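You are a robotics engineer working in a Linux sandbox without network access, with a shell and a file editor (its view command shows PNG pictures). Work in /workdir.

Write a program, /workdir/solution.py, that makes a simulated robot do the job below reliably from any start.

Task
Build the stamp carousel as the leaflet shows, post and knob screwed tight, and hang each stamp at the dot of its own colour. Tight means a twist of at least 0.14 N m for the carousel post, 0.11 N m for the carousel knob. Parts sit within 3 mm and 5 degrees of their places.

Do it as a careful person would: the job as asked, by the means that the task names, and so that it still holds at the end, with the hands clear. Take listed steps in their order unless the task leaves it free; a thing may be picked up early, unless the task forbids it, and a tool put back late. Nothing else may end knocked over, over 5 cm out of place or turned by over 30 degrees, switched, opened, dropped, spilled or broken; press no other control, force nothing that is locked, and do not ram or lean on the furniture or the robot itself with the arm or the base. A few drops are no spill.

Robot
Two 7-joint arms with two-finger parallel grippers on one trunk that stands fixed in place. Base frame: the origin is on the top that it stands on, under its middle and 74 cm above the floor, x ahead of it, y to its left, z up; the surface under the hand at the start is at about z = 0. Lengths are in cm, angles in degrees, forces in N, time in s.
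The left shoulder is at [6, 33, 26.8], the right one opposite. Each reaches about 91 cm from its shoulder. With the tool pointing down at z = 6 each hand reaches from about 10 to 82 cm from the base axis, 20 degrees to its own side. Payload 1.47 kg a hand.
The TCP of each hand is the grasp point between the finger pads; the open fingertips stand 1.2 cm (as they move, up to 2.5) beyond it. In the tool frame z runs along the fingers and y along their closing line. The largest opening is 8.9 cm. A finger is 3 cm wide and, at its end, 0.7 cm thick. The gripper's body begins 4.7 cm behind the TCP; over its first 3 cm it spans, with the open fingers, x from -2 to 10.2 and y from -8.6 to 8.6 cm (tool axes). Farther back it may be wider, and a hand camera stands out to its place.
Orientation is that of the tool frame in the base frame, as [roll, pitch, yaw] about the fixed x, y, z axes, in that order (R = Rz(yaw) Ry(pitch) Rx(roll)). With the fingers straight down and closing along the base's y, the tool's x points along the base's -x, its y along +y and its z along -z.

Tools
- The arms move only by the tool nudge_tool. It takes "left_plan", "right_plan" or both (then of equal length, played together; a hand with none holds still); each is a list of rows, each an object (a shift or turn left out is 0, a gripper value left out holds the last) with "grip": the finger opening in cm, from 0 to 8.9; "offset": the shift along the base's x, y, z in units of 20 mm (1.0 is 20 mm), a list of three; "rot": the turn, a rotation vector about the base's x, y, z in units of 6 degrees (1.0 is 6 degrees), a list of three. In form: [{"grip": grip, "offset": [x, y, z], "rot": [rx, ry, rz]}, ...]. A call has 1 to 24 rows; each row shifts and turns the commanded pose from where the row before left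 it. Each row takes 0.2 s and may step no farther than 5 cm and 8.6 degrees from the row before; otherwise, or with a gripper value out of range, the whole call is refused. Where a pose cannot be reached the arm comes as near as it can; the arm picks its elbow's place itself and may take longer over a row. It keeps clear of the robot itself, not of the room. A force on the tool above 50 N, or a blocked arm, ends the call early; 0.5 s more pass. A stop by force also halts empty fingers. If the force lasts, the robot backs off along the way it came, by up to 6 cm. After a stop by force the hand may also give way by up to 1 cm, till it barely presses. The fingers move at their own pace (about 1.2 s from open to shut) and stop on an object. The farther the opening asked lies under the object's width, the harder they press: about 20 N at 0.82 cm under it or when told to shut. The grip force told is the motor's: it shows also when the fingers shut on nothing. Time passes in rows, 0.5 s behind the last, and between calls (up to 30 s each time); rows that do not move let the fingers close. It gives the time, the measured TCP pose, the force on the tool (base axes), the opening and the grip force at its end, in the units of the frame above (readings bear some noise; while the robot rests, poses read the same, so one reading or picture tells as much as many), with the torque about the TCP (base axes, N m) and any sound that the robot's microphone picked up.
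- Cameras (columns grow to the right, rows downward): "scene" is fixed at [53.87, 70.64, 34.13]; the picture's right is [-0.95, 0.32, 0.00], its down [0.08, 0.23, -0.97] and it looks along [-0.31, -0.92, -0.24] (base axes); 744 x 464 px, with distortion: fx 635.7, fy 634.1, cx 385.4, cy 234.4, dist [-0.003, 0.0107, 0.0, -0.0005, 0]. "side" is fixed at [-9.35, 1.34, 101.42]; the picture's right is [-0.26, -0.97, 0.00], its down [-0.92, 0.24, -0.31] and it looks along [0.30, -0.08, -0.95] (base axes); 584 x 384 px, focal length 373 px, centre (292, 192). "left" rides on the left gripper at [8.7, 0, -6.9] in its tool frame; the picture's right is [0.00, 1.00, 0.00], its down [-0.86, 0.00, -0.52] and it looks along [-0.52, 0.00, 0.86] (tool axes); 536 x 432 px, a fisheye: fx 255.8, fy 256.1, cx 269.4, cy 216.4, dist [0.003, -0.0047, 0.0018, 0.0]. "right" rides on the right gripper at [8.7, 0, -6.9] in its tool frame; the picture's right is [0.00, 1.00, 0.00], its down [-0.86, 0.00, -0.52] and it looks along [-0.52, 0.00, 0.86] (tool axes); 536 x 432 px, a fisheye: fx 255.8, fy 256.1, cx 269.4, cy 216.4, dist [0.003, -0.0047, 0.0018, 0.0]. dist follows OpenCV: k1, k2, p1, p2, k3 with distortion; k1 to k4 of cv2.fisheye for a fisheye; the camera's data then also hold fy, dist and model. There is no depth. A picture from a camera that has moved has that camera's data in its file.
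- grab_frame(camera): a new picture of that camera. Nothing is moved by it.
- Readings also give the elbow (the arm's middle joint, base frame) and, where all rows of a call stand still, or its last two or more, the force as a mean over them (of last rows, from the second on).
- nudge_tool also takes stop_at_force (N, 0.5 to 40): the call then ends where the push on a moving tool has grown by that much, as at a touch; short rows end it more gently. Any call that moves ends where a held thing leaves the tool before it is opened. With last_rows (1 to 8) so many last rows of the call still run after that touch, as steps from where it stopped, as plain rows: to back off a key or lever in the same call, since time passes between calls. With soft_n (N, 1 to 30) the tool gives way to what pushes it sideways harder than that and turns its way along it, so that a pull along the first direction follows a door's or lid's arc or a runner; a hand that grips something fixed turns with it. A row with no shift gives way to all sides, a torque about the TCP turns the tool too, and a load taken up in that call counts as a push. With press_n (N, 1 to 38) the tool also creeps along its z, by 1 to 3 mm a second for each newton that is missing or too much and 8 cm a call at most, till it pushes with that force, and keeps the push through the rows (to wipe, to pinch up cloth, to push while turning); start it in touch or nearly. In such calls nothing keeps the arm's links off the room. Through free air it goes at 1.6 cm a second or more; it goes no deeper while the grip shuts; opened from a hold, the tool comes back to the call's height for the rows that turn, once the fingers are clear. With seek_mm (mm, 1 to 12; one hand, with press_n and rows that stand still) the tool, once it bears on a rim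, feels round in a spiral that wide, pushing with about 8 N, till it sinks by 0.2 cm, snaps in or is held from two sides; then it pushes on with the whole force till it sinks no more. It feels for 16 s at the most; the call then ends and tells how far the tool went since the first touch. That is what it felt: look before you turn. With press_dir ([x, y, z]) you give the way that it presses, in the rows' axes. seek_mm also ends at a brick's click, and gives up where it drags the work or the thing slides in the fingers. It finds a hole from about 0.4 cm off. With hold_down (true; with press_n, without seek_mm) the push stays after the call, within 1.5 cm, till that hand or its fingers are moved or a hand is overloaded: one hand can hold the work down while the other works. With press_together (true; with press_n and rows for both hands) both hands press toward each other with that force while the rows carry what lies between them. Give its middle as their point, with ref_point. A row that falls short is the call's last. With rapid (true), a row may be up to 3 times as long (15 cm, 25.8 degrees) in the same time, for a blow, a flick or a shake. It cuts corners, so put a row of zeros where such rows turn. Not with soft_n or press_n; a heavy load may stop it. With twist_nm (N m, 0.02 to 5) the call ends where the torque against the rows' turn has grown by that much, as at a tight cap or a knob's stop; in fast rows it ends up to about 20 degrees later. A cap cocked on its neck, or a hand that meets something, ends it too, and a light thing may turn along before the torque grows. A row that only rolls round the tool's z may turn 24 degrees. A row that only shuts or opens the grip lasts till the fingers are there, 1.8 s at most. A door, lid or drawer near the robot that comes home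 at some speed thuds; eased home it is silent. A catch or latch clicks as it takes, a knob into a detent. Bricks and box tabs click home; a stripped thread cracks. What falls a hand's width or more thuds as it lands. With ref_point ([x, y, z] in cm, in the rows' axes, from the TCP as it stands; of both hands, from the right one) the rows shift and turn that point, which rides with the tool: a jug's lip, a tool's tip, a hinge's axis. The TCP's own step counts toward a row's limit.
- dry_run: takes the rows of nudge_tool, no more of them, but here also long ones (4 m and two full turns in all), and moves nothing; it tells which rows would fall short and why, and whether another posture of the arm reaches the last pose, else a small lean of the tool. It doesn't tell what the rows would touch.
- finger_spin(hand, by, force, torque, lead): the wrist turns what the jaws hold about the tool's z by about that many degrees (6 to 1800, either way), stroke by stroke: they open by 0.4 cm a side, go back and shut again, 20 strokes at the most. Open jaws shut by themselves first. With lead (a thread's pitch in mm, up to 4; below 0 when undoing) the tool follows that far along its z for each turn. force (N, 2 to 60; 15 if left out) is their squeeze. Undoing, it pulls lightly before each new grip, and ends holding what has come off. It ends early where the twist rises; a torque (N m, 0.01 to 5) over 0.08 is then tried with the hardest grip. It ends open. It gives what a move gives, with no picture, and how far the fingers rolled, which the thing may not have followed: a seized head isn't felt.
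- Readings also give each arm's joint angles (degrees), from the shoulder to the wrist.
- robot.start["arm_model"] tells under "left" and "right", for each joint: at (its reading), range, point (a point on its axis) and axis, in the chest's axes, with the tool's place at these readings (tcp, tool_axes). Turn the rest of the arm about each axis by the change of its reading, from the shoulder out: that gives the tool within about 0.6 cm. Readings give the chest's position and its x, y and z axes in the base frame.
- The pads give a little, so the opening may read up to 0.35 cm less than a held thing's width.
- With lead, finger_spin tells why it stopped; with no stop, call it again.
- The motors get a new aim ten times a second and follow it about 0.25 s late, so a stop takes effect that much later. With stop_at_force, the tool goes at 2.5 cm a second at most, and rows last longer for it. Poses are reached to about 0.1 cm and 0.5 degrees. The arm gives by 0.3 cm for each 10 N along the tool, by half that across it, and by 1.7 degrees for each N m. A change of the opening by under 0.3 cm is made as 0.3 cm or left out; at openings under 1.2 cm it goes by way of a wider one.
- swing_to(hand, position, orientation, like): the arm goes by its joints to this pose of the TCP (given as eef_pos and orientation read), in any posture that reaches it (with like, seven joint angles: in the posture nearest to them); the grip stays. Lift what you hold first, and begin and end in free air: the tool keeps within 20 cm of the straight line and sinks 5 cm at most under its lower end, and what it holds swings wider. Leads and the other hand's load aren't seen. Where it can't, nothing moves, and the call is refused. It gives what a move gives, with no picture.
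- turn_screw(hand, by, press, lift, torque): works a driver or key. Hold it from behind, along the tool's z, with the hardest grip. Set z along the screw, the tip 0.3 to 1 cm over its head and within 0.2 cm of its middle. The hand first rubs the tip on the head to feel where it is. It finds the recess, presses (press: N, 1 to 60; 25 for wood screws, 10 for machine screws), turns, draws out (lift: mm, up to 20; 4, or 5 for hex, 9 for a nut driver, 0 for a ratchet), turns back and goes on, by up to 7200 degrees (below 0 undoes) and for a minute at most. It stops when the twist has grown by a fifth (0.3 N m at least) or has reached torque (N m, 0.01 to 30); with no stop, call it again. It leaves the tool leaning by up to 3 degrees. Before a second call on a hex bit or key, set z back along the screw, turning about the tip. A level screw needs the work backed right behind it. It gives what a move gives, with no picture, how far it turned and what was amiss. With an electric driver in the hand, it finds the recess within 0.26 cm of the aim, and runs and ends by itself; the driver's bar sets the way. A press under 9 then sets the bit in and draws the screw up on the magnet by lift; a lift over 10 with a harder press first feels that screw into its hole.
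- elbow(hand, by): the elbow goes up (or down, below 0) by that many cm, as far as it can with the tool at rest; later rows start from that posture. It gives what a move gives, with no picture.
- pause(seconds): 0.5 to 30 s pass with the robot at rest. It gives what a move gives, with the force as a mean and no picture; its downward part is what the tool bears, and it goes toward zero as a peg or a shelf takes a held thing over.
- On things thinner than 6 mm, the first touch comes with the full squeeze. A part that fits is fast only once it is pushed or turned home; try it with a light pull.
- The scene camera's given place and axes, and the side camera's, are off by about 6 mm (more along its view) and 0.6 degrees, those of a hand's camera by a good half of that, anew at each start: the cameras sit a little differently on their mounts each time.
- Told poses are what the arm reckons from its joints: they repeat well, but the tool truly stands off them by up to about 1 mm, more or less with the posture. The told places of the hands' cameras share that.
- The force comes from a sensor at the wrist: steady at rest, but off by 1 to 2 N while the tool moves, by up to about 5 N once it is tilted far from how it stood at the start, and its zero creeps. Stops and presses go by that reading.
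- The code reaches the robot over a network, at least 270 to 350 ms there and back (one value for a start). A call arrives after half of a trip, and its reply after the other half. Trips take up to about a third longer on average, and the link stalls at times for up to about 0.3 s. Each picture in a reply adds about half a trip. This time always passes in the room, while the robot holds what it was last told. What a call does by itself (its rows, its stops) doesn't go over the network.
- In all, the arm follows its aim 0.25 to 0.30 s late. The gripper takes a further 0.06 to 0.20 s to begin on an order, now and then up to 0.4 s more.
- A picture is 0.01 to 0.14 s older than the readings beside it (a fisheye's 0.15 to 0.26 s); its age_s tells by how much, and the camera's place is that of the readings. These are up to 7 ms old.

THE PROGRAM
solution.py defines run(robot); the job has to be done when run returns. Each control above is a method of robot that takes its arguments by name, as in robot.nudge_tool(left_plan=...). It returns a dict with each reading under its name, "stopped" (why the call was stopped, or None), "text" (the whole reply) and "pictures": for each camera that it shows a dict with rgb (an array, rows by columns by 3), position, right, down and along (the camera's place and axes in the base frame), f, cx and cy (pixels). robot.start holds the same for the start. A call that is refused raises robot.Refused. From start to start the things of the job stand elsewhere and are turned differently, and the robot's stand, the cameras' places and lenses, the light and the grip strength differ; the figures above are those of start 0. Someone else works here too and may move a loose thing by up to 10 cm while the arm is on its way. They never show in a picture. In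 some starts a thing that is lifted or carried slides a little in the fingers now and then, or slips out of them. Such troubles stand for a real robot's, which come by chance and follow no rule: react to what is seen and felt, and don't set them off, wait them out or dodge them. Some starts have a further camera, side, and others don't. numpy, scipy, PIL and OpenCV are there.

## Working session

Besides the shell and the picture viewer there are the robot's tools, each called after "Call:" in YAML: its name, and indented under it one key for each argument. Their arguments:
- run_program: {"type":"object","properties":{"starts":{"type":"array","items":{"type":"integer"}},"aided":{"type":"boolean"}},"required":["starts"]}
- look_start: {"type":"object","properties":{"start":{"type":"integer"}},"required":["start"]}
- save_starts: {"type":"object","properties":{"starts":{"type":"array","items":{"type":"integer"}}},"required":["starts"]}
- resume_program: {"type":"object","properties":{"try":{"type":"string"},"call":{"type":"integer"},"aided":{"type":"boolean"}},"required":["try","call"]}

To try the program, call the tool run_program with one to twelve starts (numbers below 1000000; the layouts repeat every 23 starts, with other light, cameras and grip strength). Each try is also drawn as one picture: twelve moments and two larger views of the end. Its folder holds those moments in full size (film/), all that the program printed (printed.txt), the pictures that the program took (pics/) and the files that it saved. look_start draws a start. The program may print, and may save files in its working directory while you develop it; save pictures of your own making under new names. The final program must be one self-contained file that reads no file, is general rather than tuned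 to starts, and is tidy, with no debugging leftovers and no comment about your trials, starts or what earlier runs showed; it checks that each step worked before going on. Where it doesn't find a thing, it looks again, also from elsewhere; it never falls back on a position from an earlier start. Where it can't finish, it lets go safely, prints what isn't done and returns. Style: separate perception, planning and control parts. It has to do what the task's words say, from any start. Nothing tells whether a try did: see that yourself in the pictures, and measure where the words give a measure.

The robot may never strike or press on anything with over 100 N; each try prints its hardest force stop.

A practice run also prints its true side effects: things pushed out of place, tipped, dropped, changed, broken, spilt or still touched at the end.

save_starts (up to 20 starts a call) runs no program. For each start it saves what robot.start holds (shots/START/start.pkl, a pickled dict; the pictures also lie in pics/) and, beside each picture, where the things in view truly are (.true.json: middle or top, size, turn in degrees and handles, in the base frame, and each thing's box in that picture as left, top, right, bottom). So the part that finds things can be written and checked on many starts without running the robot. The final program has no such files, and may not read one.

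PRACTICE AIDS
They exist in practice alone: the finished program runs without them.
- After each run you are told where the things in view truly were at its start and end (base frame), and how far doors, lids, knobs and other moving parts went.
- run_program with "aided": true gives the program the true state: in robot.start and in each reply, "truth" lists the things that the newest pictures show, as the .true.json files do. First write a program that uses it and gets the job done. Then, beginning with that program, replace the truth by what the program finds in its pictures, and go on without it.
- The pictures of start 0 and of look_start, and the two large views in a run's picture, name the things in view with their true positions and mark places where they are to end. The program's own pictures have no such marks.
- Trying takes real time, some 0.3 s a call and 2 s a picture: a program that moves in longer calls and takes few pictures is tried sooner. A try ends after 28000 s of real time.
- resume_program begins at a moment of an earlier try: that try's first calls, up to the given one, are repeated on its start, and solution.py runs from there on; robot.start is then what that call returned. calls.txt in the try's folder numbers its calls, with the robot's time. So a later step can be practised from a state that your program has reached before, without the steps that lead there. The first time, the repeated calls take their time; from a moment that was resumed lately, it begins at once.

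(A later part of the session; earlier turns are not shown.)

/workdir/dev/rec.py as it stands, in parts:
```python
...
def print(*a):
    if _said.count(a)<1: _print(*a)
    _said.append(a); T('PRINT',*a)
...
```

Call:
run_program:
  starts: [113,114,115,116,117,118,119,120,121,122]

```text
start 113: the program ran to its end; ended at 1448 s after 622 calls; force stops 0; side effects: none; picture: runs/048_start113/film.png
truly, at the start (base frame, cm): carousel foot middle [37.1, -41.3, 1.4], turned -81.0 degrees; spacer tube middle [24.9, -37.1, 3.1], turned -174.0 degrees; large fork disc middle [42.4, -22.8, 1.1], turned -73.0 degrees; black knob stamp middle [28.7, -18.6, 3.4], turned -114.0 degrees; yellow knob stamp middle [12.6, -6.2, 3.4], turned 116.0 degrees; blue knob stamp middle [24.8, -45.0, 3.4], turned 33.0 degrees; orange knob stamp middle [23.4, -28.5, 3.4], turned 67.0 degrees; white knob stamp middle [12.1, -60.8, 3.4], turned -139.0 degrees; green knob stamp middle [28.7, -50.8, 3.4], turned -79.0 degrees; purple knob stamp middle [14.1, -41.7, 3.4], turned 2.0 degrees; red knob stamp middle [37.4, -8.6, 3.4], turned 65.0 degrees; small fork disc middle [47.9, -61.5, 1.1], turned -88.0 degrees; pink knob stamp middle [28.0, -61.3, 3.1], turned -178.0 degrees; teal knob stamp middle [29.3, -30.2, 3.1], turned -77.0 degrees; brown knob stamp middle [36.4, -66.9, 3.1], turned 178.0 degrees; grey knob stamp middle [14.1, -22.7, 3.1], turned 101.0 degrees
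truly, at the end (base frame, cm): carousel foot middle [37.1, -41.3, 1.4], turned -81.0 degrees; spacer tube middle [37.1, -41.3, 12.9], turned 147.0 degrees; large fork disc middle [37.1, -41.3, 8.7], turned -79.0 degrees; black knob stamp middle [30.8, -42.5, 6.7], turned -79.0 degrees; yellow knob stamp middle [33.5, -46.6, 6.7], turned -35.0 degrees; blue knob stamp middle [38.3, -47.7, 6.7], turned 11.0 degrees; orange knob stamp middle [42.4, -45.0, 6.7], turned 56.0 degrees; white knob stamp middle [43.5, -40.1, 6.7], turned 100.0 degrees; green knob stamp middle [40.8, -36.0, 6.7], turned 146.0 degrees; purple knob stamp middle [36.0, -35.0, 6.7], turned -169.0 degrees; red knob stamp middle [31.7, -37.6, 6.7], turned -124.0 degrees; small fork disc middle [37.1, -41.3, 17.1], turned -80.0 degrees; pink knob stamp middle [32.8, -42.1, 15.4], turned -80.0 degrees; teal knob stamp middle [37.9, -45.6, 15.4], turned 11.0 degrees; brown knob stamp middle [41.7, -40.4, 15.4], turned 100.0 degrees; grey knob stamp middle [36.4, -36.9, 15.4], turned -169.0 degrees
Trying to hang the purple stamp: the purple stamp hangs off its place.
The carousel is built and all stamps hang.

start 114: the program ran to its end; ended at 1584 s after 656 calls; force stops 0; side effects: none; picture: runs/048_start114/film.png
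truly, at the start (base frame, cm): carousel foot middle [31.1, -7.9, 1.4], turned -87.0 degrees; spacer tube middle [23.0, -35.5, 3.1], turned -128.0 degrees; large fork disc middle [38.2, 11.7, 1.1], turned -86.0 degrees; black knob stamp middle [25.8, 10.4, 3.4], turned -176.0 degrees; yellow knob stamp middle [14.3, 15.5, 3.4], turned -163.0 degrees; blue knob stamp middle [30.7, -20.3, 3.4], turned 166.0 degrees; orange knob stamp middle [19.5, 5.1, 3.4], turned -148.0 degrees; white knob stamp middle [29.0, -29.4, 3.4], turned -96.0 degrees; green knob stamp middle [30.6, -36.2, 3.4], turned 60.0 degrees; purple knob stamp middle [14.1, -20.3, 3.4], turned 58.0 degrees; red knob stamp middle [16.7, 21.3, 3.4], turned -89.0 degrees; small fork disc middle [41.1, -37.8, 1.1], turned 86.0 degrees; pink knob stamp middle [22.5, -30.2, 3.1], turned -164.0 degrees; teal knob stamp middle [26.7, 1.1, 3.1], turned -89.0 degrees; brown knob stamp middle [30.6, -41.7, 3.1], turned 0.0 degrees; grey knob stamp middle [20.7, 15.0, 3.1], turned -42.0 degrees
truly, at the end (base frame, cm): carousel foot middle [31.1, -7.9, 1.4], turned -89.0 degrees; spacer tube middle [31.1, -7.9, 12.9], turned -173.0 degrees; large fork disc middle [31.1, -7.9, 8.7], turned -66.0 degrees; black knob stamp middle [25.1, -10.6, 6.7], turned -66.0 degrees; yellow knob stamp middle [28.9, -13.9, 6.7], turned -21.0 degrees; blue knob stamp middle [33.8, -13.8, 6.7], turned 24.0 degrees; orange knob stamp middle [37.3, -10.2, 6.7], turned 68.0 degrees; white knob stamp middle [36.9, -5.2, 6.7], turned 114.0 degrees; green knob stamp middle [33.5, -1.7, 6.7], turned 159.0 degrees; purple knob stamp middle [28.4, -2.0, 6.7], turned -156.0 degrees; red knob stamp middle [25.1, -5.6, 6.7], turned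 -111.0 degrees; small fork disc middle [31.1, -7.9, 17.1], turned -66.0 degrees; pink knob stamp middle [27.0, -9.9, 15.4], turned -67.0 degrees; teal knob stamp middle [32.9, -12.1, 15.4], turned 24.0 degrees; brown knob stamp middle [35.3, -6.1, 15.4], turned 113.0 degrees; grey knob stamp middle [29.3, -3.8, 15.4], turned -156.0 degrees
Trying to hang the white stamp: the white stamp hangs off its place.
The carousel is built and all stamps hang.

start 115: the program ran to its end; ended at 1700 s after 712 calls; force stops 0; side effects: none; picture: runs/048_start115/film.png
truly, at the start (base frame, cm): carousel foot middle [36.2, -13.7, 1.4], turned -167.0 degrees; spacer tube middle [50.0, -21.6, 3.1], turned 51.0 degrees; large fork disc middle [42.9, 8.7, 1.1], turned -83.0 degrees; black knob stamp middle [30.0, 7.7, 3.4], turned 59.0 degrees; yellow knob stamp middle [15.8, 18.9, 3.4], turned -64.0 degrees; blue knob stamp middle [35.1, -25.2, 3.4], turned -2.0 degrees; orange knob stamp middle [21.8, 1.6, 3.4], turned -119.0 degrees; white knob stamp middle [20.0, -36.1, 3.4], turned -61.0 degrees; green knob stamp middle [41.0, -28.3, 3.4], turned -12.0 degrees; purple knob stamp middle [21.3, -21.3, 3.4], turned -135.0 degrees; red knob stamp middle [29.3, 16.4, 3.4], turned 70.0 degrees; small fork disc middle [43.5, -39.8, 1.1], turned -89.0 degrees; pink knob stamp middle [26.9, -35.1, 3.1], turned 7.0 degrees; teal knob stamp middle [19.0, -4.3, 3.1], turned 63.0 degrees; brown knob stamp middle [27.7, -40.1, 3.1], turned -174.0 degrees; grey knob stamp middle [8.2, 1.1, 3.1], turned -20.0 degrees
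truly, at the end (base frame, cm): carousel foot middle [36.1, -13.7, 1.4], turned -167.0 degrees; spacer tube middle [36.1, -13.7, 12.9], turned 31.0 degrees; large fork disc middle [36.2, -13.7, 8.7], turned -59.0 degrees; black knob stamp middle [30.6, -17.0, 6.7], turned -60.0 degrees; yellow knob stamp middle [34.7, -20.0, 6.7], turned -14.0 degrees; blue knob stamp middle [39.5, -19.2, 6.7], turned 32.0 degrees; orange knob stamp middle [42.6, -15.2, 6.7], turned 76.0 degrees; white knob stamp middle [41.7, -10.3, 6.7], turned 121.0 degrees; green knob stamp middle [37.7, -7.4, 6.7], turned 169.0 degrees; purple knob stamp middle [32.8, -8.1, 6.7], turned -149.0 degrees; red knob stamp middle [29.8, -12.1, 6.7], turned -105.0 degrees; small fork disc middle [36.1, -13.7, 17.1], turned -59.0 degrees; pink knob stamp middle [32.2, -16.0, 15.4], turned -56.0 degrees; teal knob stamp middle [38.5, -17.6, 15.4], turned 30.0 degrees; brown knob stamp middle [40.1, -11.4, 15.4], turned 120.0 degrees; grey knob stamp middle [33.8, -9.8, 15.4], turned -149.0 degrees
Trying to hang the black stamp: the black stamp hangs off its place.
Trying to hang the yellow stamp: the part slipped out of the fingers.
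Trying to hang the yellow stamp: the arm has no free way there.
Trying to hang the grey stamp: the arm has no free way there.
The carousel is built and all stamps hang.

start 116: the program ran to its end; ended at 1557 s after 658 calls; force stops 0; side effects: none; picture: runs/048_start116/film.png
truly, at the start (base frame, cm): carousel foot middle [31.1, -3.7, 1.4], turned -89.0 degrees; spacer tube middle [43.9, -8.7, 3.1], turned 58.0 degrees; large fork disc middle [40.5, 18.1, 1.1], turned -93.0 degrees; black knob stamp middle [27.9, 16.6, 3.4], turned -80.0 degrees; yellow knob stamp middle [16.9, 21.1, 3.4], turned 117.0 degrees; blue knob stamp middle [23.1, -15.9, 3.4], turned -93.0 degrees; orange knob stamp middle [14.7, -3.5, 3.4], turned -25.0 degrees; white knob stamp middle [6.5, -22.9, 3.4], turned 131.0 degrees; green knob stamp middle [29.0, -14.3, 3.4], turned -79.0 degrees; purple knob stamp middle [15.1, -10.8, 3.4], turned -44.0 degrees; red knob stamp middle [22.6, 24.9, 3.4], turned 76.0 degrees; small fork disc middle [44.6, -22.7, 1.1], turned 94.0 degrees; pink knob stamp middle [32.8, -20.5, 3.1], turned 123.0 degrees; teal knob stamp middle [17.6, 4.1, 3.1], turned -54.0 degrees; brown knob stamp middle [21.8, -29.2, 3.1], turned -129.0 degrees; grey knob stamp middle [9.7, 9.7, 3.1], turned -51.0 degrees
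truly, at the end (base frame, cm): carousel foot middle [31.1, -3.6, 1.4], turned -89.0 degrees; spacer tube middle [31.1, -3.7, 12.9], turned 37.0 degrees; large fork disc middle [31.0, -3.7, 8.7], turned -79.0 degrees; black knob stamp middle [24.7, -5.0, 6.7], turned -80.0 degrees; yellow knob stamp middle [27.3, -9.1, 6.7], turned -34.0 degrees; blue knob stamp middle [32.3, -10.0, 6.7], turned 11.0 degrees; orange knob stamp middle [36.4, -7.3, 6.7], turned 54.0 degrees; white knob stamp middle [37.5, -2.4, 6.7], turned 104.0 degrees; green knob stamp middle [34.6, 1.6, 6.7], turned 146.0 degrees; purple knob stamp middle [29.9, 2.6, 6.7], turned -169.0 degrees; red knob stamp middle [25.6, 0.0, 6.7], turned -125.0 degrees; small fork disc middle [31.1, -3.7, 17.1], turned -79.0 degrees; pink knob stamp middle [26.7, -4.5, 15.4], turned -80.0 degrees; teal knob stamp middle [31.9, -8.1, 15.4], turned 11.0 degrees; brown knob stamp middle [35.4, -2.8, 15.4], turned 99.0 degrees; grey knob stamp middle [30.3, 0.7, 15.4], turned -170.0 degrees
Trying to hang the purple stamp: a swing ended early: stopped (right hand): the arm was blocked (forearm on something outside); the commanded pose is now the measured one.
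Trying to hang the purple stamp: a swing ended early: stopped (right hand): the arm was blocked (forearm on something outside); the commanded pose is now the measured one.
Trying to hang the purple stamp: the purple stamp hangs off its place.
The carousel is built and all stamps hang.

start 117: the program ran to its end; ended at 1487 s after 638 calls; force stops 0; side effects: none; picture: runs/048_start117/film.png
truly, at the start (base frame, cm): carousel foot middle [32.8, -4.4, 1.4], turned -90.0 degrees; spacer tube middle [14.2, -14.6, 3.1], turned 59.0 degrees; large fork disc middle [40.4, 12.7, 1.1], turned -93.0 degrees; black knob stamp middle [25.2, 15.8, 3.4], turned 174.0 degrees; yellow knob stamp middle [18.9, 18.3, 3.4], turned -107.0 degrees; blue knob stamp middle [27.5, -17.7, 3.4], turned 95.0 degrees; orange knob stamp middle [8.9, 10.4, 3.4], turned -27.0 degrees; white knob stamp middle [25.5, -36.7, 3.4], turned 162.0 degrees; green knob stamp middle [19.8, -11.9, 3.4], turned -61.0 degrees; purple knob stamp middle [6.4, -13.9, 3.4], turned -131.0 degrees; red knob stamp middle [25.3, 22.7, 3.4], turned -116.0 degrees; small fork disc middle [38.8, -21.9, 1.1], turned -92.0 degrees; pink knob stamp middle [18.7, -25.4, 3.1], turned -69.0 degrees; teal knob stamp middle [27.1, 9.6, 3.1], turned -121.0 degrees; brown knob stamp middle [33.9, -33.5, 3.1], turned -78.0 degrees; grey knob stamp middle [5.2, 16.1, 3.1], turned -159.0 degrees
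truly, at the end (base frame, cm): carousel foot middle [32.8, -4.4, 1.4], turned -90.0 degrees; spacer tube middle [32.8, -4.4, 12.9], turned 77.0 degrees; large fork disc middle [32.8, -4.4, 8.7], turned -60.0 degrees; black knob stamp middle [27.2, -7.6, 6.7], turned -60.0 degrees; yellow knob stamp middle [31.2, -10.7, 6.7], turned -14.0 degrees; blue knob stamp middle [36.1, -10.1, 6.7], turned 30.0 degrees; orange knob stamp middle [39.1, -6.2, 6.7], turned 74.0 degrees; white knob stamp middle [38.5, -1.2, 6.7], turned 120.0 degrees; green knob stamp middle [34.6, 1.7, 6.7], turned 165.0 degrees; purple knob stamp middle [29.6, 1.2, 6.7], turned -150.0 degrees; red knob stamp middle [26.6, -2.9, 6.7], turned -106.0 degrees; small fork disc middle [32.8, -4.4, 17.1], turned -60.0 degrees; pink knob stamp middle [28.9, -6.7, 15.4], turned -60.0 degrees; teal knob stamp middle [34.9, -8.2, 15.4], turned 29.0 degrees; brown knob stamp middle [36.8, -2.1, 15.4], turned 119.0 degrees; grey knob stamp middle [30.6, -0.5, 15.4], turned -148.0 degrees
The carousel is built and all stamps hang.

start 118: the program ran to its end; ended at 1868 s after 774 calls; force stops 0; side effects: none; picture: runs/048_start118/film.png
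truly, at the start (base frame, cm): carousel foot middle [33.7, -24.8, 1.4], turned -95.0 degrees; spacer tube middle [45.3, -28.1, 4.3], turned -122.0 degrees; large fork disc middle [43.4, -5.6, 1.1], turned -91.0 degrees; black knob stamp middle [26.1, -4.4, 3.4], turned -16.0 degrees; yellow knob stamp middle [14.4, 3.9, 3.4], turned 28.0 degrees; blue knob stamp middle [28.8, -35.9, 3.4], turned -87.0 degrees; orange knob stamp middle [17.3, -18.9, 3.4], turned 129.0 degrees; white knob stamp middle [4.8, -45.2, 3.4], turned -10.0 degrees; green knob stamp middle [21.2, -42.9, 3.4], turned -76.0 degrees; purple knob stamp middle [21.1, -35.4, 3.4], turned 32.0 degrees; red knob stamp middle [23.7, 5.3, 3.4], turned 114.0 degrees; small fork disc middle [44.3, -42.2, 1.1], turned -111.0 degrees; pink knob stamp middle [24.1, -54.0, 3.1], turned 72.0 degrees; teal knob stamp middle [26.7, -14.1, 3.1], turned -103.0 degrees; brown knob stamp middle [29.0, -43.3, 3.1], turned 55.0 degrees; grey knob stamp middle [8.6, -20.7, 3.1], turned 148.0 degrees
truly, at the end (base frame, cm): carousel foot middle [34.1, -25.2, 1.4], turned -99.0 degrees; spacer tube middle [34.1, 5.7, 3.1], turned -128.0 degrees; large fork disc middle [34.1, -25.2, 8.7], turned -105.0 degrees; black knob stamp middle [27.8, -23.6, 6.7], turned -104.0 degrees; yellow knob stamp middle [28.5, -28.4, 6.7], turned -60.0 degrees; blue knob stamp middle [32.4, -31.6, 6.7], turned -16.0 degrees; orange knob stamp middle [37.3, -30.8, 6.7], turned 30.0 degrees; white knob stamp middle [40.0, -32.5, 1.1], turned -71.0 degrees; green knob stamp middle [39.6, -22.0, 6.7], turned 119.0 degrees; purple knob stamp middle [35.7, -19.0, 6.7], turned 163.0 degrees; red knob stamp middle [30.8, -19.5, 6.7],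 turned -150.0 degrees; small fork disc middle [44.3, -42.2, 1.1], turned -111.0 degrees; pink knob stamp middle [23.8, -55.7, 3.1], turned 26.0 degrees; teal knob stamp middle [26.7, -14.1, 3.1], turned -103.0 degrees; brown knob stamp middle [29.5, -50.4, 1.1], turned -21.0 degrees; grey knob stamp middle [8.6, -20.7, 3.1], turned 148.0 degrees
Trying to hang the black stamp: the black stamp hangs off its place.
Trying to hang the black stamp: the brown stamp is no longer in its place.
Trying to hang the blue stamp: the arm has no free way there.
Trying to hang the white stamp: the white stamp is nowhere to be seen.
Trying to hang the white stamp: the white stamp is nowhere to be seen.
Stopping: not all stamps would go to their places.
Not done: spacer not in place, small disc not in place, knob not in place, white stamp not in place, teal stamp not in place, brown stamp not in place, grey stamp not in place, pink stamp not in place, knob not tight.

start 119: the program ran to its end; ended at 1601 s after 652 calls; force stops 0; side effects: none; picture: runs/048_start119/film.png
truly, at the start (base frame, cm): carousel foot middle [36.6, -21.4, 1.4], turned 12.0 degrees; spacer tube middle [17.5, -31.2, 3.1], turned 65.0 degrees; large fork disc middle [38.7, -0.2, 1.1], turned 179.0 degrees; black knob stamp middle [26.5, -1.7, 3.4], turned -72.0 degrees; yellow knob stamp middle [13.8, -0.6, 3.4], turned 74.0 degrees; blue knob stamp middle [26.9, -37.8, 3.4], turned -27.0 degrees; orange knob stamp middle [9.5, -13.8, 3.4], turned 153.0 degrees; white knob stamp middle [27.5, -57.3, 3.4], turned -77.0 degrees; green knob stamp middle [28.9, -44.1, 3.4], turned 163.0 degrees; purple knob stamp middle [15.2, -41.3, 3.4], turned -72.0 degrees; red knob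 stamp middle [24.4, 4.7, 3.4], turned -111.0 degrees; small fork disc middle [43.7, -36.9, 1.1], turned -92.0 degrees; pink knob stamp middle [26.9, -49.5, 3.1], turned -10.0 degrees; teal knob stamp middle [19.2, -13.9, 3.1], turned 159.0 degrees; brown knob stamp middle [42.0, -50.2, 3.1], turned -92.0 degrees; grey knob stamp middle [24.6, -10.5, 3.1], turned 115.0 degrees
truly, at the end (base frame, cm): carousel foot middle [36.6, -21.4, 1.4], turned 7.0 degrees; spacer tube middle [36.6, -21.4, 12.9], turned 17.0 degrees; large fork disc middle [36.6, -21.4, 8.7], turned 178.0 degrees; black knob stamp middle [36.8, -14.9, 6.7], turned 179.0 degrees; yellow knob stamp middle [32.2, -16.6, 6.7], turned -138.0 degrees; blue knob stamp middle [30.1, -21.2, 6.7], turned -93.0 degrees; orange knob stamp middle [32.0, -25.9, 6.7], turned -46.0 degrees; white knob stamp middle [36.5, -27.8, 6.7], turned 0.0 degrees; green knob stamp middle [41.2, -26.2, 6.7], turned 43.0 degrees; purple knob stamp middle [43.1, -21.5, 6.7], turned 88.0 degrees; red knob stamp middle [41.4, -16.9, 6.7], turned 134.0 degrees; small fork disc middle [36.6, -21.4, 17.1], turned 178.0 degrees; pink knob stamp middle [36.7, -16.8, 15.4], turned 178.0 degrees; teal knob stamp middle [32.0, -21.2, 15.4], turned -92.0 degrees; brown knob stamp middle [36.4, -25.8, 15.4], turned -1.0 degrees; grey knob stamp middle [41.0, -21.5, 15.4], turned 87.0 degrees
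Trying to put the large disc on: the fingers did not find the large disc.
The carousel is built and all stamps hang.

start 120: the program ran to its end; ended at 1435 s after 605 calls; force stops 0; side effects: none; picture: runs/048_start120/film.png
truly, at the start (base frame, cm): carousel foot middle [35.4, -10.0, 1.4], turned -102.0 degrees; spacer tube middle [46.0, -33.9, 3.1], turned -142.0 degrees; large fork disc middle [41.8, 10.8, 1.1], turned -95.0 degrees; black knob stamp middle [18.0, 3.6, 3.4], turned 9.0 degrees; yellow knob stamp middle [25.5, 11.1, 3.4], turned -150.0 degrees; blue knob stamp middle [22.7, -9.8, 3.4], turned -77.0 degrees; orange knob stamp middle [24.2, 0.9, 3.4], turned 177.0 degrees; white knob stamp middle [28.1, -44.0, 3.4], turned -156.0 degrees; green knob stamp middle [29.6, -27.6, 3.4], turned -94.0 degrees; purple knob stamp middle [22.2, -23.7, 3.4], turned -21.0 degrees; red knob stamp middle [19.2, 20.5, 3.4], turned 53.0 degrees; small fork disc middle [41.4, -24.8, 1.1], turned -90.0 degrees; pink knob stamp middle [28.6, -34.1, 3.1], turned -178.0 degrees; teal knob stamp middle [19.6, -4.3, 3.1], turned -17.0 degrees; brown knob stamp middle [22.5, -39.6, 3.1], turned -86.0 degrees; grey knob stamp middle [12.4, 7.1, 3.1], turned 162.0 degrees
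truly, at the end (base frame, cm): carousel foot middle [35.4, -10.0, 1.4], turned -102.0 degrees; spacer tube middle [35.4, -10.1, 12.9], turned -125.0 degrees; large fork disc middle [35.4, -10.0, 8.7], turned -101.0 degrees; black knob stamp middle [29.1, -8.8, 6.7], turned -101.0 degrees; yellow knob stamp middle [30.1, -13.6, 6.7], turned -57.0 degrees; blue knob stamp middle [34.3, -16.4, 6.7], turned -12.0 degrees; orange knob stamp middle [39.2, -15.5, 6.7], turned 34.0 degrees; white knob stamp middle [41.8, -11.4, 6.7], turned 79.0 degrees; green knob stamp middle [40.9, -6.5, 6.7], turned 124.0 degrees; purple knob stamp middle [36.7, -3.6, 6.7], turned 168.0 degrees; red knob stamp middle [31.9, -4.5, 6.7], turned -147.0 degrees; small fork disc middle [35.4, -10.1, 17.1], turned -101.0 degrees; pink knob stamp middle [31.1, -9.2, 15.4], turned -102.0 degrees; teal knob stamp middle [34.5, -14.5, 15.4], turned -12.0 degrees; brown knob stamp middle [39.9, -10.9, 15.4], turned 78.0 degrees; grey knob stamp middle [36.4, -5.6, 15.4], turned 167.0 degrees
The carousel is built and all stamps hang.

start 121: the program ran to its end; ended at 1550 s after 659 calls; force stops 0; side effects: none; picture: runs/048_start121/film.png
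truly, at the start (base frame, cm): carousel foot middle [25.7, -4.2, 1.4], turned -70.0 degrees; spacer tube middle [38.3, 1.0, 3.1], turned -80.0 degrees; large fork disc middle [36.9, 16.8, 1.1], turned 3.0 degrees; black knob stamp middle [19.8, 8.0, 3.4], turned -85.0 degrees; yellow knob stamp middle [8.6, 17.7, 3.4], turned 81.0 degrees; blue knob stamp middle [24.0, -17.1, 3.4], turned 37.0 degrees; orange knob stamp middle [10.9, 6.1, 3.4], turned -47.0 degrees; white knob stamp middle [26.6, -39.6, 3.4], turned -179.0 degrees; green knob stamp middle [39.2, -11.5, 3.4], turned -100.0 degrees; purple knob stamp middle [8.6, -13.1, 3.4], turned -140.0 degrees; red knob stamp middle [16.5, 22.8, 3.4], turned 92.0 degrees; small fork disc middle [43.1, -24.2, 1.1], turned -36.0 degrees; pink knob stamp middle [27.7, -25.3, 3.1], turned -120.0 degrees; teal knob stamp middle [25.4, 7.4, 3.1], turned -88.0 degrees; brown knob stamp middle [13.7, -27.8, 3.1], turned -85.0 degrees; grey knob stamp middle [16.4, 17.1, 3.1], turned -113.0 degrees
truly, at the end (base frame, cm): carousel foot middle [25.8, -4.2, 1.4], turned -69.0 degrees; spacer tube middle [25.7, -4.2, 12.9], turned -100.0 degrees; large fork disc middle [25.8, -4.1, 8.7], turned 19.0 degrees; black knob stamp middle [28.0, -10.2, 6.7], turned 19.0 degrees; yellow knob stamp middle [31.6, -6.9, 6.7], turned 65.0 degrees; blue knob stamp middle [32.0, -1.9, 6.7], turned 109.0 degrees; orange knob stamp middle [28.6, 1.7, 6.7], turned 154.0 degrees; white knob stamp middle [23.7, 2.1, 6.7], turned -162.0 degrees; green knob stamp middle [19.9, -1.2, 6.7], turned -115.0 degrees; purple knob stamp middle [19.7, -6.2, 6.7], turned -71.0 degrees; red knob stamp middle [22.9, -10.0, 6.7], turned -25.0 degrees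; small fork disc middle [25.8, -4.1, 17.1], turned 19.0 degrees; pink knob stamp middle [27.3, -8.3, 15.4], turned 19.0 degrees; teal knob stamp middle [30.1, -2.6, 15.4], turned 108.0 degrees; brown knob stamp middle [24.3, 0.1, 15.4], turned -161.0 degrees; grey knob stamp middle [21.6, -5.6, 15.4], turned -70.0 degrees
Trying to hang the brown stamp: the arm has no free way there.
The carousel is built and all stamps hang.

start 122: the program ran to its end; ended at 1973 s after 744 calls; force stops 0; side effects: none; picture: runs/048_start122/film.png
truly, at the start (base frame, cm): carousel foot middle [31.1, -24.7, 1.4], turned -91.0 degrees; spacer tube middle [21.1, -16.9, 3.1], turned 14.0 degrees; large fork disc middle [41.5, -4.0, 1.1], turned -93.0 degrees; black knob stamp middle [27.7, -1.8, 3.4], turned -116.0 degrees; yellow knob stamp middle [10.9, 0.5, 3.4], turned -98.0 degrees; blue knob stamp middle [30.4, -34.5, 3.4], turned -92.0 degrees; orange knob stamp middle [8.9, -21.4, 3.4], turned -154.0 degrees; white knob stamp middle [11.2, -45.5, 3.4], turned -83.0 degrees; green knob stamp middle [27.7, -46.4, 3.4], turned -84.0 degrees; purple knob stamp middle [21.7, -35.3, 3.4], turned 61.0 degrees; red knob stamp middle [19.3, -4.9, 3.4], turned -82.0 degrees; small fork disc middle [40.1, -43.5, 1.1], turned 1.0 degrees; pink knob stamp middle [25.5, -40.9, 3.1], turned 7.0 degrees; teal knob stamp middle [16.5, -15.0, 3.1], turned 31.0 degrees; brown knob stamp middle [21.0, -50.9, 3.1], turned -116.0 degrees; grey knob stamp middle [28.4, 4.4, 3.1], turned 40.0 degrees
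truly, at the end (base frame, cm): carousel foot middle [31.1, -24.7, 1.4], turned -92.0 degrees; spacer tube middle [31.1, -24.7, 12.9], turned -8.0 degrees; large fork disc middle [31.1, -24.7, 8.7], turned -126.0 degrees; black knob stamp middle [25.9, -20.9, 6.7], turned -126.0 degrees; yellow knob stamp middle [24.7, -25.7, 6.7], turned -79.0 degrees; blue knob stamp middle [27.3, -30.1, 6.7], turned -35.0 degrees; orange knob stamp middle [32.1, -31.3, 6.7], turned 10.0 degrees; white knob stamp middle [36.3, -28.5, 6.7], turned 55.0 degrees; green knob stamp middle [37.6, -23.7, 6.7], turned 98.0 degrees; purple knob stamp middle [35.0, -19.6, 6.7], turned 144.0 degrees; red knob stamp middle [30.1, -18.4, 6.7], turned -171.0 degrees; small fork disc middle [31.1, -24.7, 17.1], turned -126.0 degrees; pink knob stamp middle [27.5, -22.0, 15.4], turned -126.0 degrees; teal knob stamp middle [28.4, -28.3, 15.4], turned -37.0 degrees; brown knob stamp middle [34.7, -27.4, 15.4], turned 53.0 degrees; grey knob stamp middle [33.8, -21.0, 15.4], turned 142.0 degrees
Trying to hang the yellow stamp: the arm has no free way there.
The carousel is built and all stamps hang.
```

View /workdir/runs/048_start118/film.png

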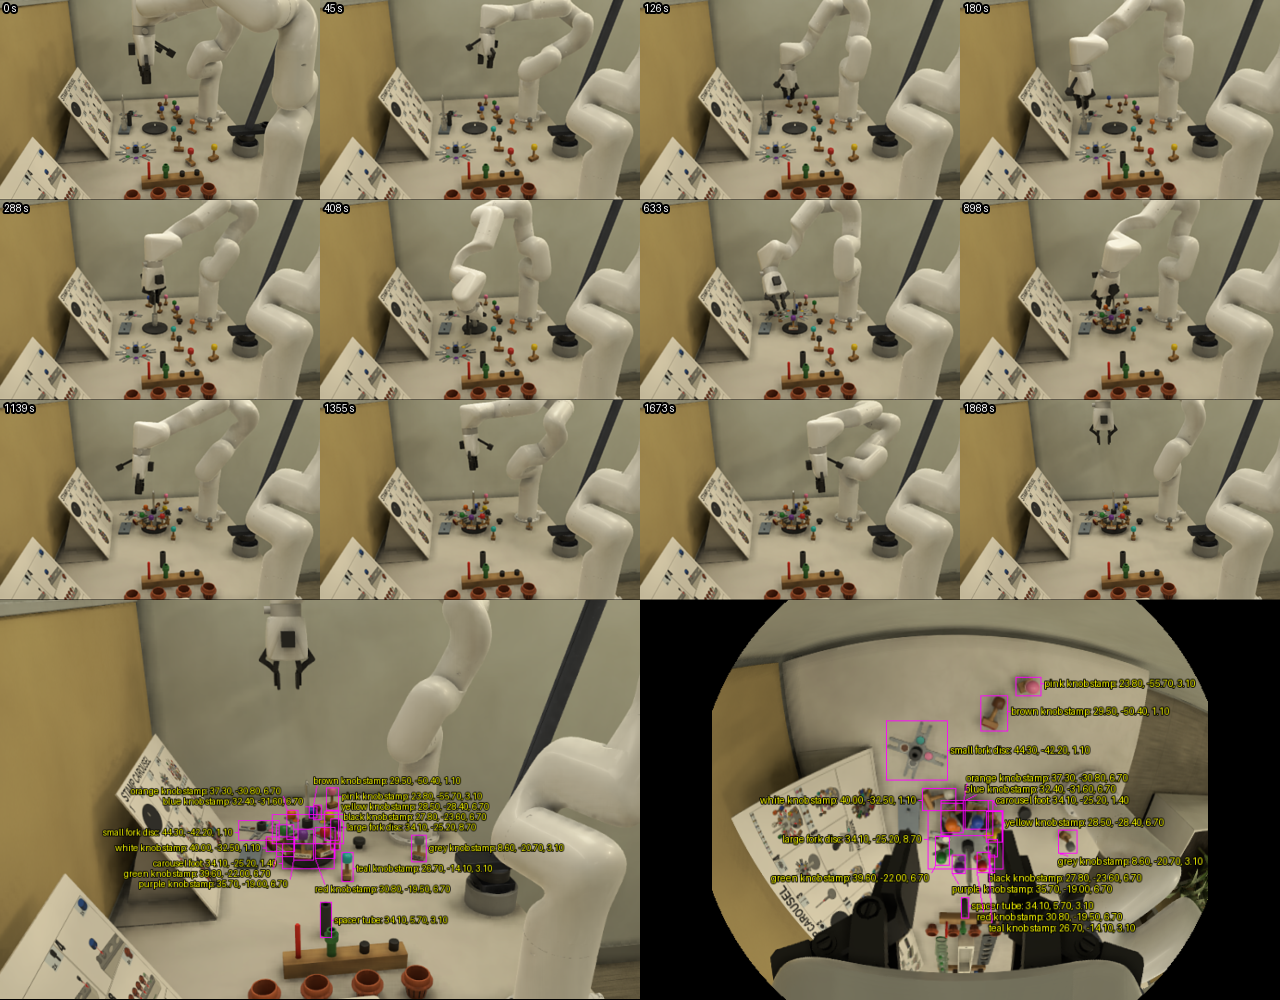

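```bash
cd /workdir && cp solution.py dev/solution_048.py; cat dev/t_pics.py; sed -n '1,12p' runs/048_start118/calls.txt | cut -c1-250; grep -n "blocked" runs/048_start116/calls.txt | cut -c1-400; cat dev/resume.py
```

```text
"t_pics.py run start calls...: sheet of the pictures at these calls (no log needed)"
from pv import *
d=folder(int(sys.argv[1]),int(sys.argv[2])); calls=[int(l.split()[0]) for l in open(d+'/calls.txt') if 'grab_frame' in l]
files=[f for f in sorted(glob.glob(d+'/pics/*.png'),key=lambda f:int(os.path.basename(f).split('_')[0])) if int(os.path.basename(f).split('_')[0])>0]
ims=[]
for c in sys.argv[3:]:
    im=cv2.imread(files[calls.index(int(c))]); cv2.putText(im,c,(4,16),0,.55,(0,255,255),2); ims.append(im)
sheet(ims,3)
1 1.2 s pause
2 1.6 s grab_frame
3 5.4 s swing_to
4 9.1 s swing_to
5 14.7 s swing_to
6 16.0 s pause
7 16.3 s grab_frame
8 18.9 s swing_to
9 20.2 s pause
10 20.6 s grab_frame
11 23.2 s swing_to
12 24.5 s pause
FROM,CALL='/workdir/runs/039_start56',59
def _steps(b):
    b.arm.move(b.arm.aim.shifted(9*UP))
    b.work_with(b.left)
    for k in (7,1,2):
        print(LARGE_DISC.stamps[k].name,b.move_to_free_spot(LARGE_DISC.stamps[k]))
    b.work_with(b.right)
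    b.take_stock()
def _run(robot):
    L=pickle.load(open(FROM+'/log.pkl','rb')); BY={s.name:s for s in KIT}
    st=[n for n in L['notes'] if n[1]=='state' and n[0]<=CALL][-1][3]; s=st['bench']
    robot.start={**L['start'],**robot.start}
    b=Builder(robot); B=b.bench
    B.things={BY[k]:Thing(BY[k],Pose(p,r),0.7,l) for k,(p,r,l) in s['things'].items()}; B.mounted={BY[k] for k in s['mounted']}; B.calibrated=True
    B.room=Room(tuple(Line(*w) for w in s['walls']),Line(*s['leaflet']))
    B.clutter=Clutter.__new__(Clutter); vars(B.clutter).update(s['clutter'])
    b.hand=b.right; b.hand.mount.error=Pose(*st['mount']); b.stale=False; b.tight={BY[k] for k in st['tight']}
    try: _steps(b)
    except Trouble as t: print('STOP',t)
```

```bash
cd /workdir && awk '$2>500 && $2<900 {printf "%s:%s:%s ", $1,$2,substr($4,1,2)}' runs/048_start118/calls.txt; echo; echo; awk '$2>480 && $2<760 {printf "%s:%s:%s ", $1,$2,substr($4,1,2)}' runs/048_start116/calls.txt; ls runs/048_start118/pics | sed -n '40,60p'; cat runs/048_start118/pics/$(ls runs/048_start118/pics | grep json | sed -n 30p)
```

```text
185:500.9:pa 186:501.2:gr 187:503.5:sw 188:504.8:pa 189:505.1:gr 190:507.1:sw 191:509.0:sw 192:510.3:pa 193:510.7:gr 194:513.5:sw 195:518.2:sw 196:519.4:sw 197:520.7:pa 198:521.1:gr 199:523.4:sw 200:524.7:pa 201:525.1:gr 202:529.3:sw 203:530.6:pa 204:530.9:gr 205:532.5:nu 206:535.0:nu 207:536.9:nu 208:540.9:nu 209:542.8:sw 210:544.1:pa 211:544.5:gr 212:547.9:nu 213:550.6:nu 214:552.5:nu 215:554.0:nu 216:556.1:nu 217:557.5:pa 218:557.9:gr 219:561.7:sw 220:563.0:pa 221:563.4:gr 222:564.7:nu 223:567.2:nu 224:568.9:nu 225:572.9:nu 226:575.0:sw 227:577.2:sw 228:578.6:pa 229:578.9:gr 230:582.4:nu 231:585.0:nu 232:586.9:nu 233:588.4:nu 234:590.3:nu 235:591.6:pa 236:592.0:gr 237:596.0:sw 238:598.0:sw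 239:600.0:sw 240:601.3:pa 241:601.7:gr 242:605.2:sw 243:606.5:sw 244:607.9:pa 245:608.2:gr 246:609.7:nu 247:612.2:nu 248:613.9:nu 249:617.9:nu 250:620.7:sw 251:624.0:sw 252:625.5:pa 253:625.8:gr 254:629.3:nu 255:632.9:nu 256:634.7:nu 257:636.2:nu 258:638.3:nu 259:639.7:pa 260:640.0:gr 261:644.3:sw 262:645.8:sw 263:647.1:pa 264:647.5:gr 265:648.8:nu 266:651.3:nu 267:653.0:nu 268:657.0:nu 269:659.0:sw 270:660.7:sw 271:662.1:pa 272:662.4:gr 273:665.9:nu 274:668.6:nu 275:671.0:nu 276:672.6:nu 277:674.7:nu 278:676.1:pa 279:676.4:gr 280:679.8:sw 281:681.0:sw 282:682.4:pa 283:682.7:gr 284:685.1:sw 285:686.9:sw 286:688.2:pa 287:688.6:gr 288:691.4:sw 289:692.8:pa 290:693.1:gr 291:696.4:sw 292:697.7:pa 293:698.1:gr 294:701.3:sw 295:702.7:pa 296:703.0:gr 297:705.6:sw 298:706.9:pa 299:707.3:gr 300:714.5:sw 301:715.9:pa 302:716.2:gr 303:719.0:sw 304:720.4:pa 305:720.7:gr 306:722.8:sw 307:724.1:pa 308:724.5:gr 309:727.2:sw 310:728.6:pa 311:728.9:gr 312:731.4:sw 313:732.7:pa 314:733.0:gr 315:735.4:sw 316:736.7:pa 317:737.1:gr 318:766.2:sw 319:767.5:sw 320:768.8:pa 321:769.2:gr 322:770.6:nu 323:773.1:nu 324:774.7:nu 325:775.8:nu 326:777.1:nu 327:779.0:nu 328:780.5:nu 329:782.4:nu 330:783.7:pa 331:784.1:gr 332:787.5:sw 333:788.6:sw 334:790.0:pa 335:790.4:gr 336:791.8:nu 337:794.3:nu 338:796.0:nu 339:800.0:nu 340:802.3:sw 341:803.7:sw 342:805.1:pa 343:805.4:gr 344:808.9:nu 345:811.6:nu 346:813.5:nu 347:815.2:nu 348:817.0:nu 349:818.4:pa 350:818.8:gr 351:820.9:sw 352:822.2:sw 353:823.6:pa 354:823.9:gr 355:829.6:sw 356:831.0:pa 357:831.3:gr 358:832.8:nu 359:835.2:nu 360:836.9:nu 361:841.0:nu 362:844.2:sw 363:845.6:pa 364:846.0:gr 365:849.5:nu 366:852.1:nu 367:854.0:nu 368:855.5:nu 369:857.4:nu 370:858.7:pa 371:859.1:gr 372:862.5:sw 373:865.0:sw 374:866.3:pa 375:866.7:gr 376:868.1:nu 377:870.6:nu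 378:872.3:nu 379:876.3:nu 380:882.1:sw 381:883.3:sw 382:884.6:pa 383:885.0:gr 384:888.5:nu 385:891.2:nu 386:893.0:nu 387:894.5:nu 388:896.4:nu 389:897.8:pa 390:898.1:gr 

182:483.4:sw 183:484.6:sw 184:485.9:pa 185:486.3:gr 186:489.2:sw 187:490.5:pa 188:490.9:gr 189:492.2:nu 190:494.7:nu 191:496.4:nu 192:500.4:nu 193:502.1:sw 194:504.6:sw 195:505.9:pa 196:506.3:gr 197:509.8:nu 198:512.4:nu 199:514.3:nu 200:515.8:nu 201:517.9:nu 202:519.2:pa 203:519.6:gr 204:525.4:sw 205:526.7:pa 206:527.1:gr 207:528.5:nu 208:531.0:nu 209:532.7:nu 210:536.7:nu 211:539.3:sw 212:540.7:sw 213:543.5:sw 214:544.9:pa 215:545.2:gr 216:549.2:nu 217:553.6:nu 218:555.1:nu 219:556.9:nu 220:560.2:sw 221:561.5:pa 222:561.8:gr 223:563.3:nu 224:565.8:nu 225:567.6:nu 226:571.5:nu 227:575.6:sw 228:576.9:pa 229:577.3:gr 230:580.7:nu 231:583.4:nu 232:585.3:nu 233:586.8:nu 234:588.8:nu 235:590.2:pa 236:590.5:gr 237:592.7:sw 238:594.2:sw 239:595.6:pa 240:595.9:gr 241:598.2:sw 242:599.5:sw 243:600.9:pa 244:601.3:gr 245:604.0:sw 246:605.4:sw 247:606.6:pa 248:607.0:gr 249:608.3:nu 250:610.9:nu 251:612.6:nu 252:613.6:nu 253:614.9:nu 254:616.8:nu 255:618.2:nu 256:620.1:nu 257:621.5:pa 258:621.9:gr 259:624.8:sw 260:626.4:sw 261:627.8:pa 262:628.1:gr 263:629.8:nu 264:632.7:nu 265:634.4:nu 266:638.4:nu 267:641.4:sw 268:643.0:sw 269:644.3:pa 270:644.7:gr 271:648.4:nu 272:651.1:nu 273:653.0:nu 274:654.5:nu 275:656.4:nu 276:657.7:pa 277:658.0:gr 278:660.4:nu 279:661.8:pa 280:662.2:gr 281:664.3:nu 282:667.6:sw 283:668.9:pa 284:669.3:gr 285:671.9:sw 286:673.2:pa 287:673.6:gr 288:674.9:nu 289:677.3:nu 290:679.0:nu 291:683.0:nu 292:685.3:sw 293:686.6:pa 294:687.0:gr 295:690.5:nu 296:693.1:nu 297:695.0:nu 298:696.6:nu 299:698.7:nu 300:700.0:pa 301:700.4:gr 302:703.3:sw 303:704.6:pa 304:705.0:gr 305:706.4:nu 306:708.8:nu 307:710.5:nu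 308:714.5:nu 309:716.6:sw 310:719.1:sw 311:720.5:pa 312:720.8:gr 313:724.2:nu 314:726.9:nu 315:728.8:nu 316:730.3:nu 317:732.4:nu 318:733.7:pa 319:734.0:gr 320:736.8:sw 321:740.2:sw 322:741.5:pa 323:741.9:gr 324:744.8:sw 325:746.1:pa 326:746.5:gr 327:748.0:nu 328:750.4:nu 329:752.1:nu 330:756.1:nu 331:758.6:sw 088_right.png
096_right.json
096_right.png
164_right.json
164_right.png
191_right.json
191_right.png
200_right.json
200_right.png
203_right.json
203_right.png
216_right.json
216_right.png
220_right.json
220_right.png
223_right.json
223_right.png
226_right.json
226_right.png
231_right.json
231_right.png
{"position": [21.88, -24.73, 25.81], "right": [0.001, 1.0, 0.0005], "down": [0.8543, -0.0011, 0.5198], "along": [0.5198, -0.0001, -0.8543], "f": 255.8, "cx": 269.4, "cy": 216.4, "fy": 256.1, "dist": [0.003, -0.0047, 0.0018, 0.0], "model": "fisheye", "age_s": 0.168}
```

```bash
cd /workdir/dev && python3 t_pics.py 48 118 229 236 241 245 253 260 272 279 283
```

```text
(no output)
```

View /workdir/v/a.png

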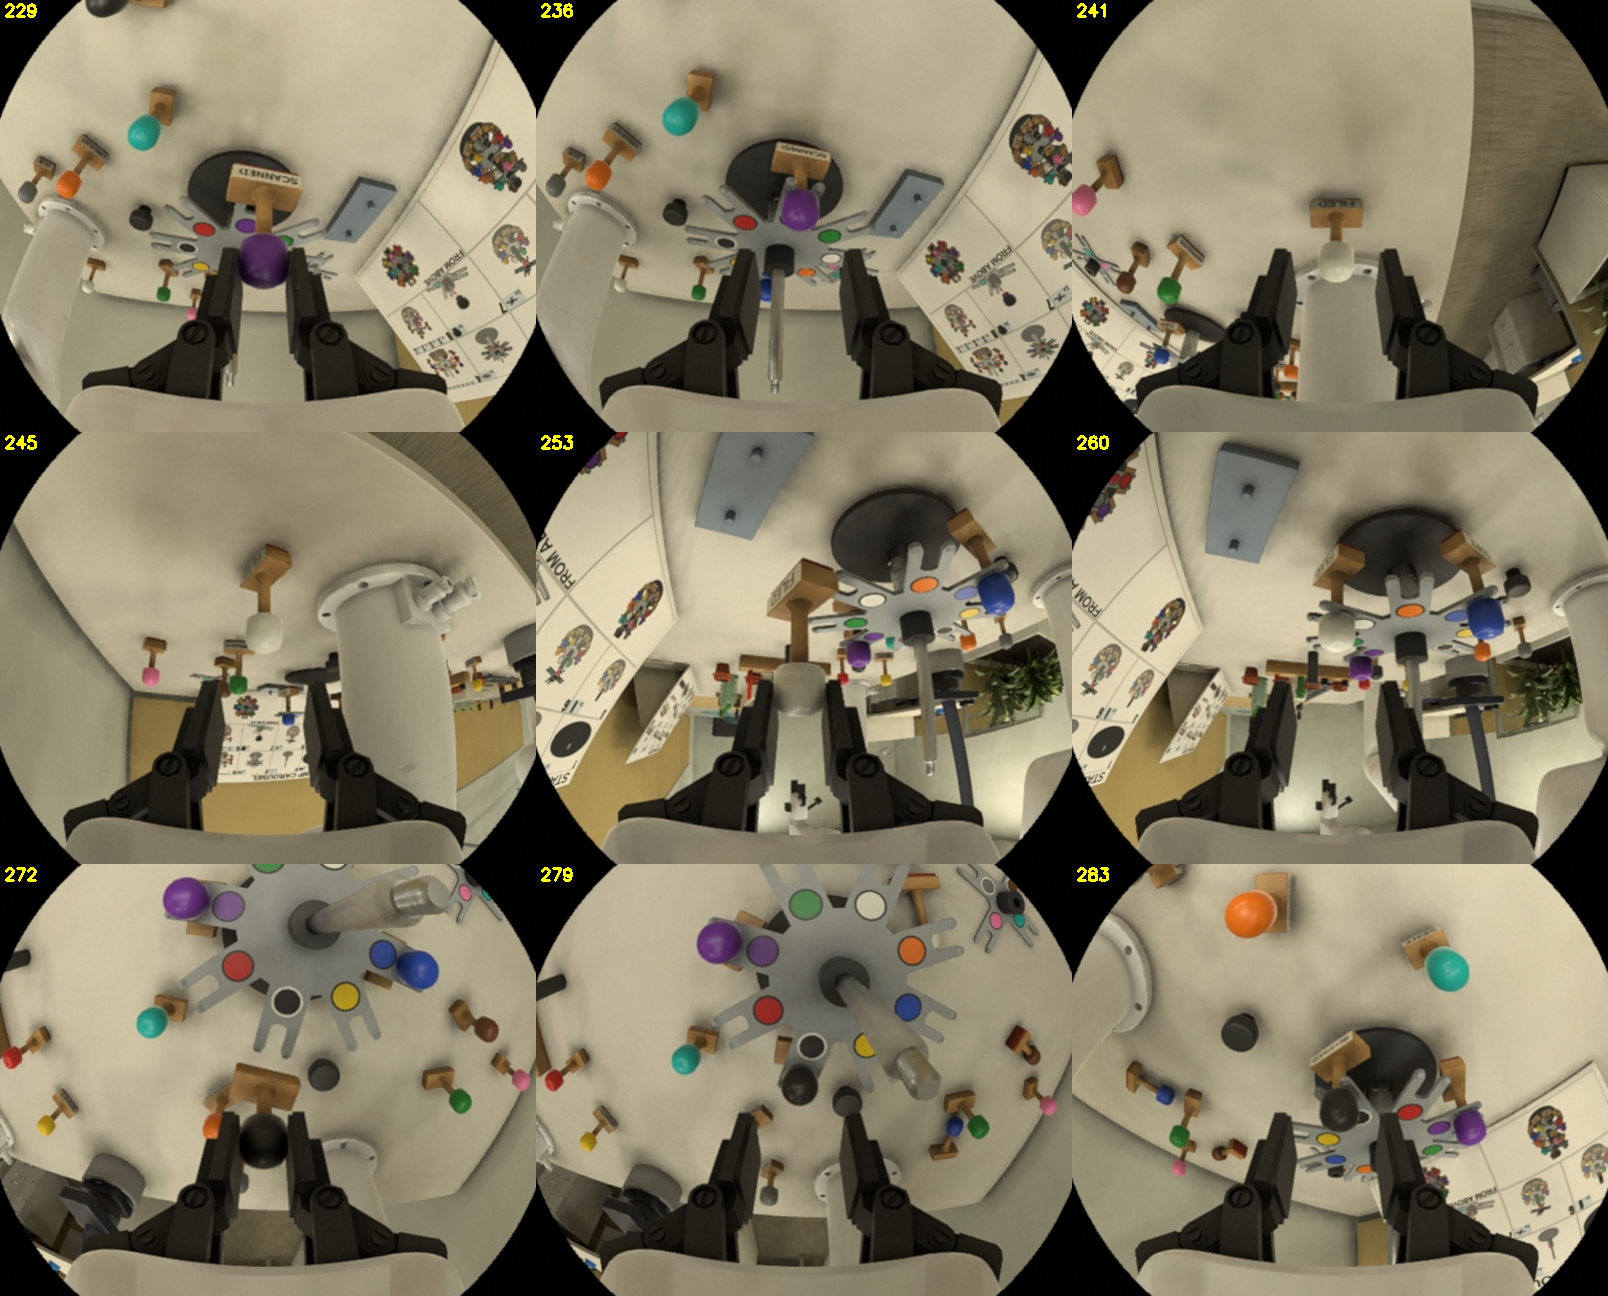

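```bash
cd /workdir && cat > solution.py <<'EOF'
def run(robot):
    s=robot.start
    print({k:v for k,v in s.items() if k.startswith(('right_','stopped','heard','clock','left_joint','left_eef'))})
    for cam in ('scene','right'):
        r=robot.grab_frame(camera=cam)
    try: robot.grab_frame(camera='side')
    except robot.Refused: pass
EOF
```

```text
(no output)
```

Call:
resume_program:
  try: "048_start116"
  call: 211

```text
start 116: the program ran to its end; ended at 541 s after 3 calls; force stops 0; side effects: stamp purple is still touched; picture: runs/049_start116/film.png
truly, at the start (base frame, cm): carousel foot middle [31.1, -3.7, 1.4], turned -89.0 degrees; spacer tube middle [43.9, -8.7, 3.1], turned 58.0 degrees; large fork disc middle [40.5, 18.1, 1.1], turned -93.0 degrees; black knob stamp middle [27.9, 16.6, 3.4], turned -80.0 degrees; yellow knob stamp middle [16.9, 21.1, 3.4], turned 117.0 degrees; blue knob stamp middle [23.1, -15.9, 3.4], turned -93.0 degrees; orange knob stamp middle [14.7, -3.5, 3.4], turned -25.0 degrees; white knob stamp middle [6.5, -22.9, 3.4], turned 131.0 degrees; green knob stamp middle [29.0, -14.3, 3.4], turned -79.0 degrees; purple knob stamp middle [15.1, -10.8, 3.4], turned -44.0 degrees; red knob stamp middle [22.6, 24.9, 3.4], turned 76.0 degrees; small fork disc middle [44.6, -22.7, 1.1], turned 94.0 degrees; pink knob stamp middle [32.8, -20.5, 3.1], turned 123.0 degrees; teal knob stamp middle [17.6, 4.1, 3.1], turned -54.0 degrees; brown knob stamp middle [21.8, -29.2, 3.1], turned -129.0 degrees; grey knob stamp middle [9.7, 9.7, 3.1], turned -51.0 degrees
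truly, at the end (base frame, cm): carousel foot middle [31.1, -3.6, 1.4], turned -89.0 degrees; spacer tube middle [43.9, -8.7, 3.1], turned 58.0 degrees; large fork disc middle [31.1, -3.6, 8.7], turned -80.0 degrees; black knob stamp middle [27.9, 16.6, 3.4], turned -80.0 degrees; yellow knob stamp middle [16.9, 21.1, 3.4], turned 117.0 degrees; blue knob stamp middle [32.2, -10.0, 6.7], turned 10.0 degrees; orange knob stamp middle [14.7, -3.5, 3.4], turned -25.0 degrees; white knob stamp middle [6.5, -22.9, 3.4], turned 131.0 degrees; green knob stamp middle [40.1, -33.7, 3.4], turned -90.0 degrees; purple knob stamp middle [14.4, -6.2, 12.8], turned 6.0 degrees; red knob stamp middle [22.6, 24.9, 3.4], turned 76.0 degrees; small fork disc middle [44.6, -22.7, 1.1], turned 94.0 degrees; pink knob stamp middle [32.8, -20.5, 3.1], turned 123.0 degrees; teal knob stamp middle [17.6, 4.1, 3.1], turned -54.0 degrees; brown knob stamp middle [21.8, -29.2, 3.1], turned -129.0 degrees; grey knob stamp middle [9.7, 9.7, 3.1], turned -51.0 degrees
{'stopped': 'stopped (right hand): the arm was blocked (forearm on something outside); the commanded pose is now the measured one', 'clock': 539.3, 'left_eef_pos': [11.99, 67.96, 38.02], 'left_joint angles': [-4.5, -44.3, -46.8, 112.3, -31.2, 99.6, 132.1], 'right_eef_pos': [14.32, -6.23, 17.34], 'right_orientation': [179.6, -20.0, 5.8], 'right_contact_force': [-0.2, 0.4, -0.7], 'right_moment': [-0.04, -0.06, 0.0], 'right_finger_gap': 2.27, 'right_finger_force': 24.0, 'right_joint angles': [34.7, -59.4, 51.8, 161.4, 28.9, 58.5, 51.4], 'right_elbow': [-15.7, -43.02, 44.49], 'stopped (right hand)': 'the arm was blocked (forearm on something outside); the commanded pose is now the measured one'}
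```

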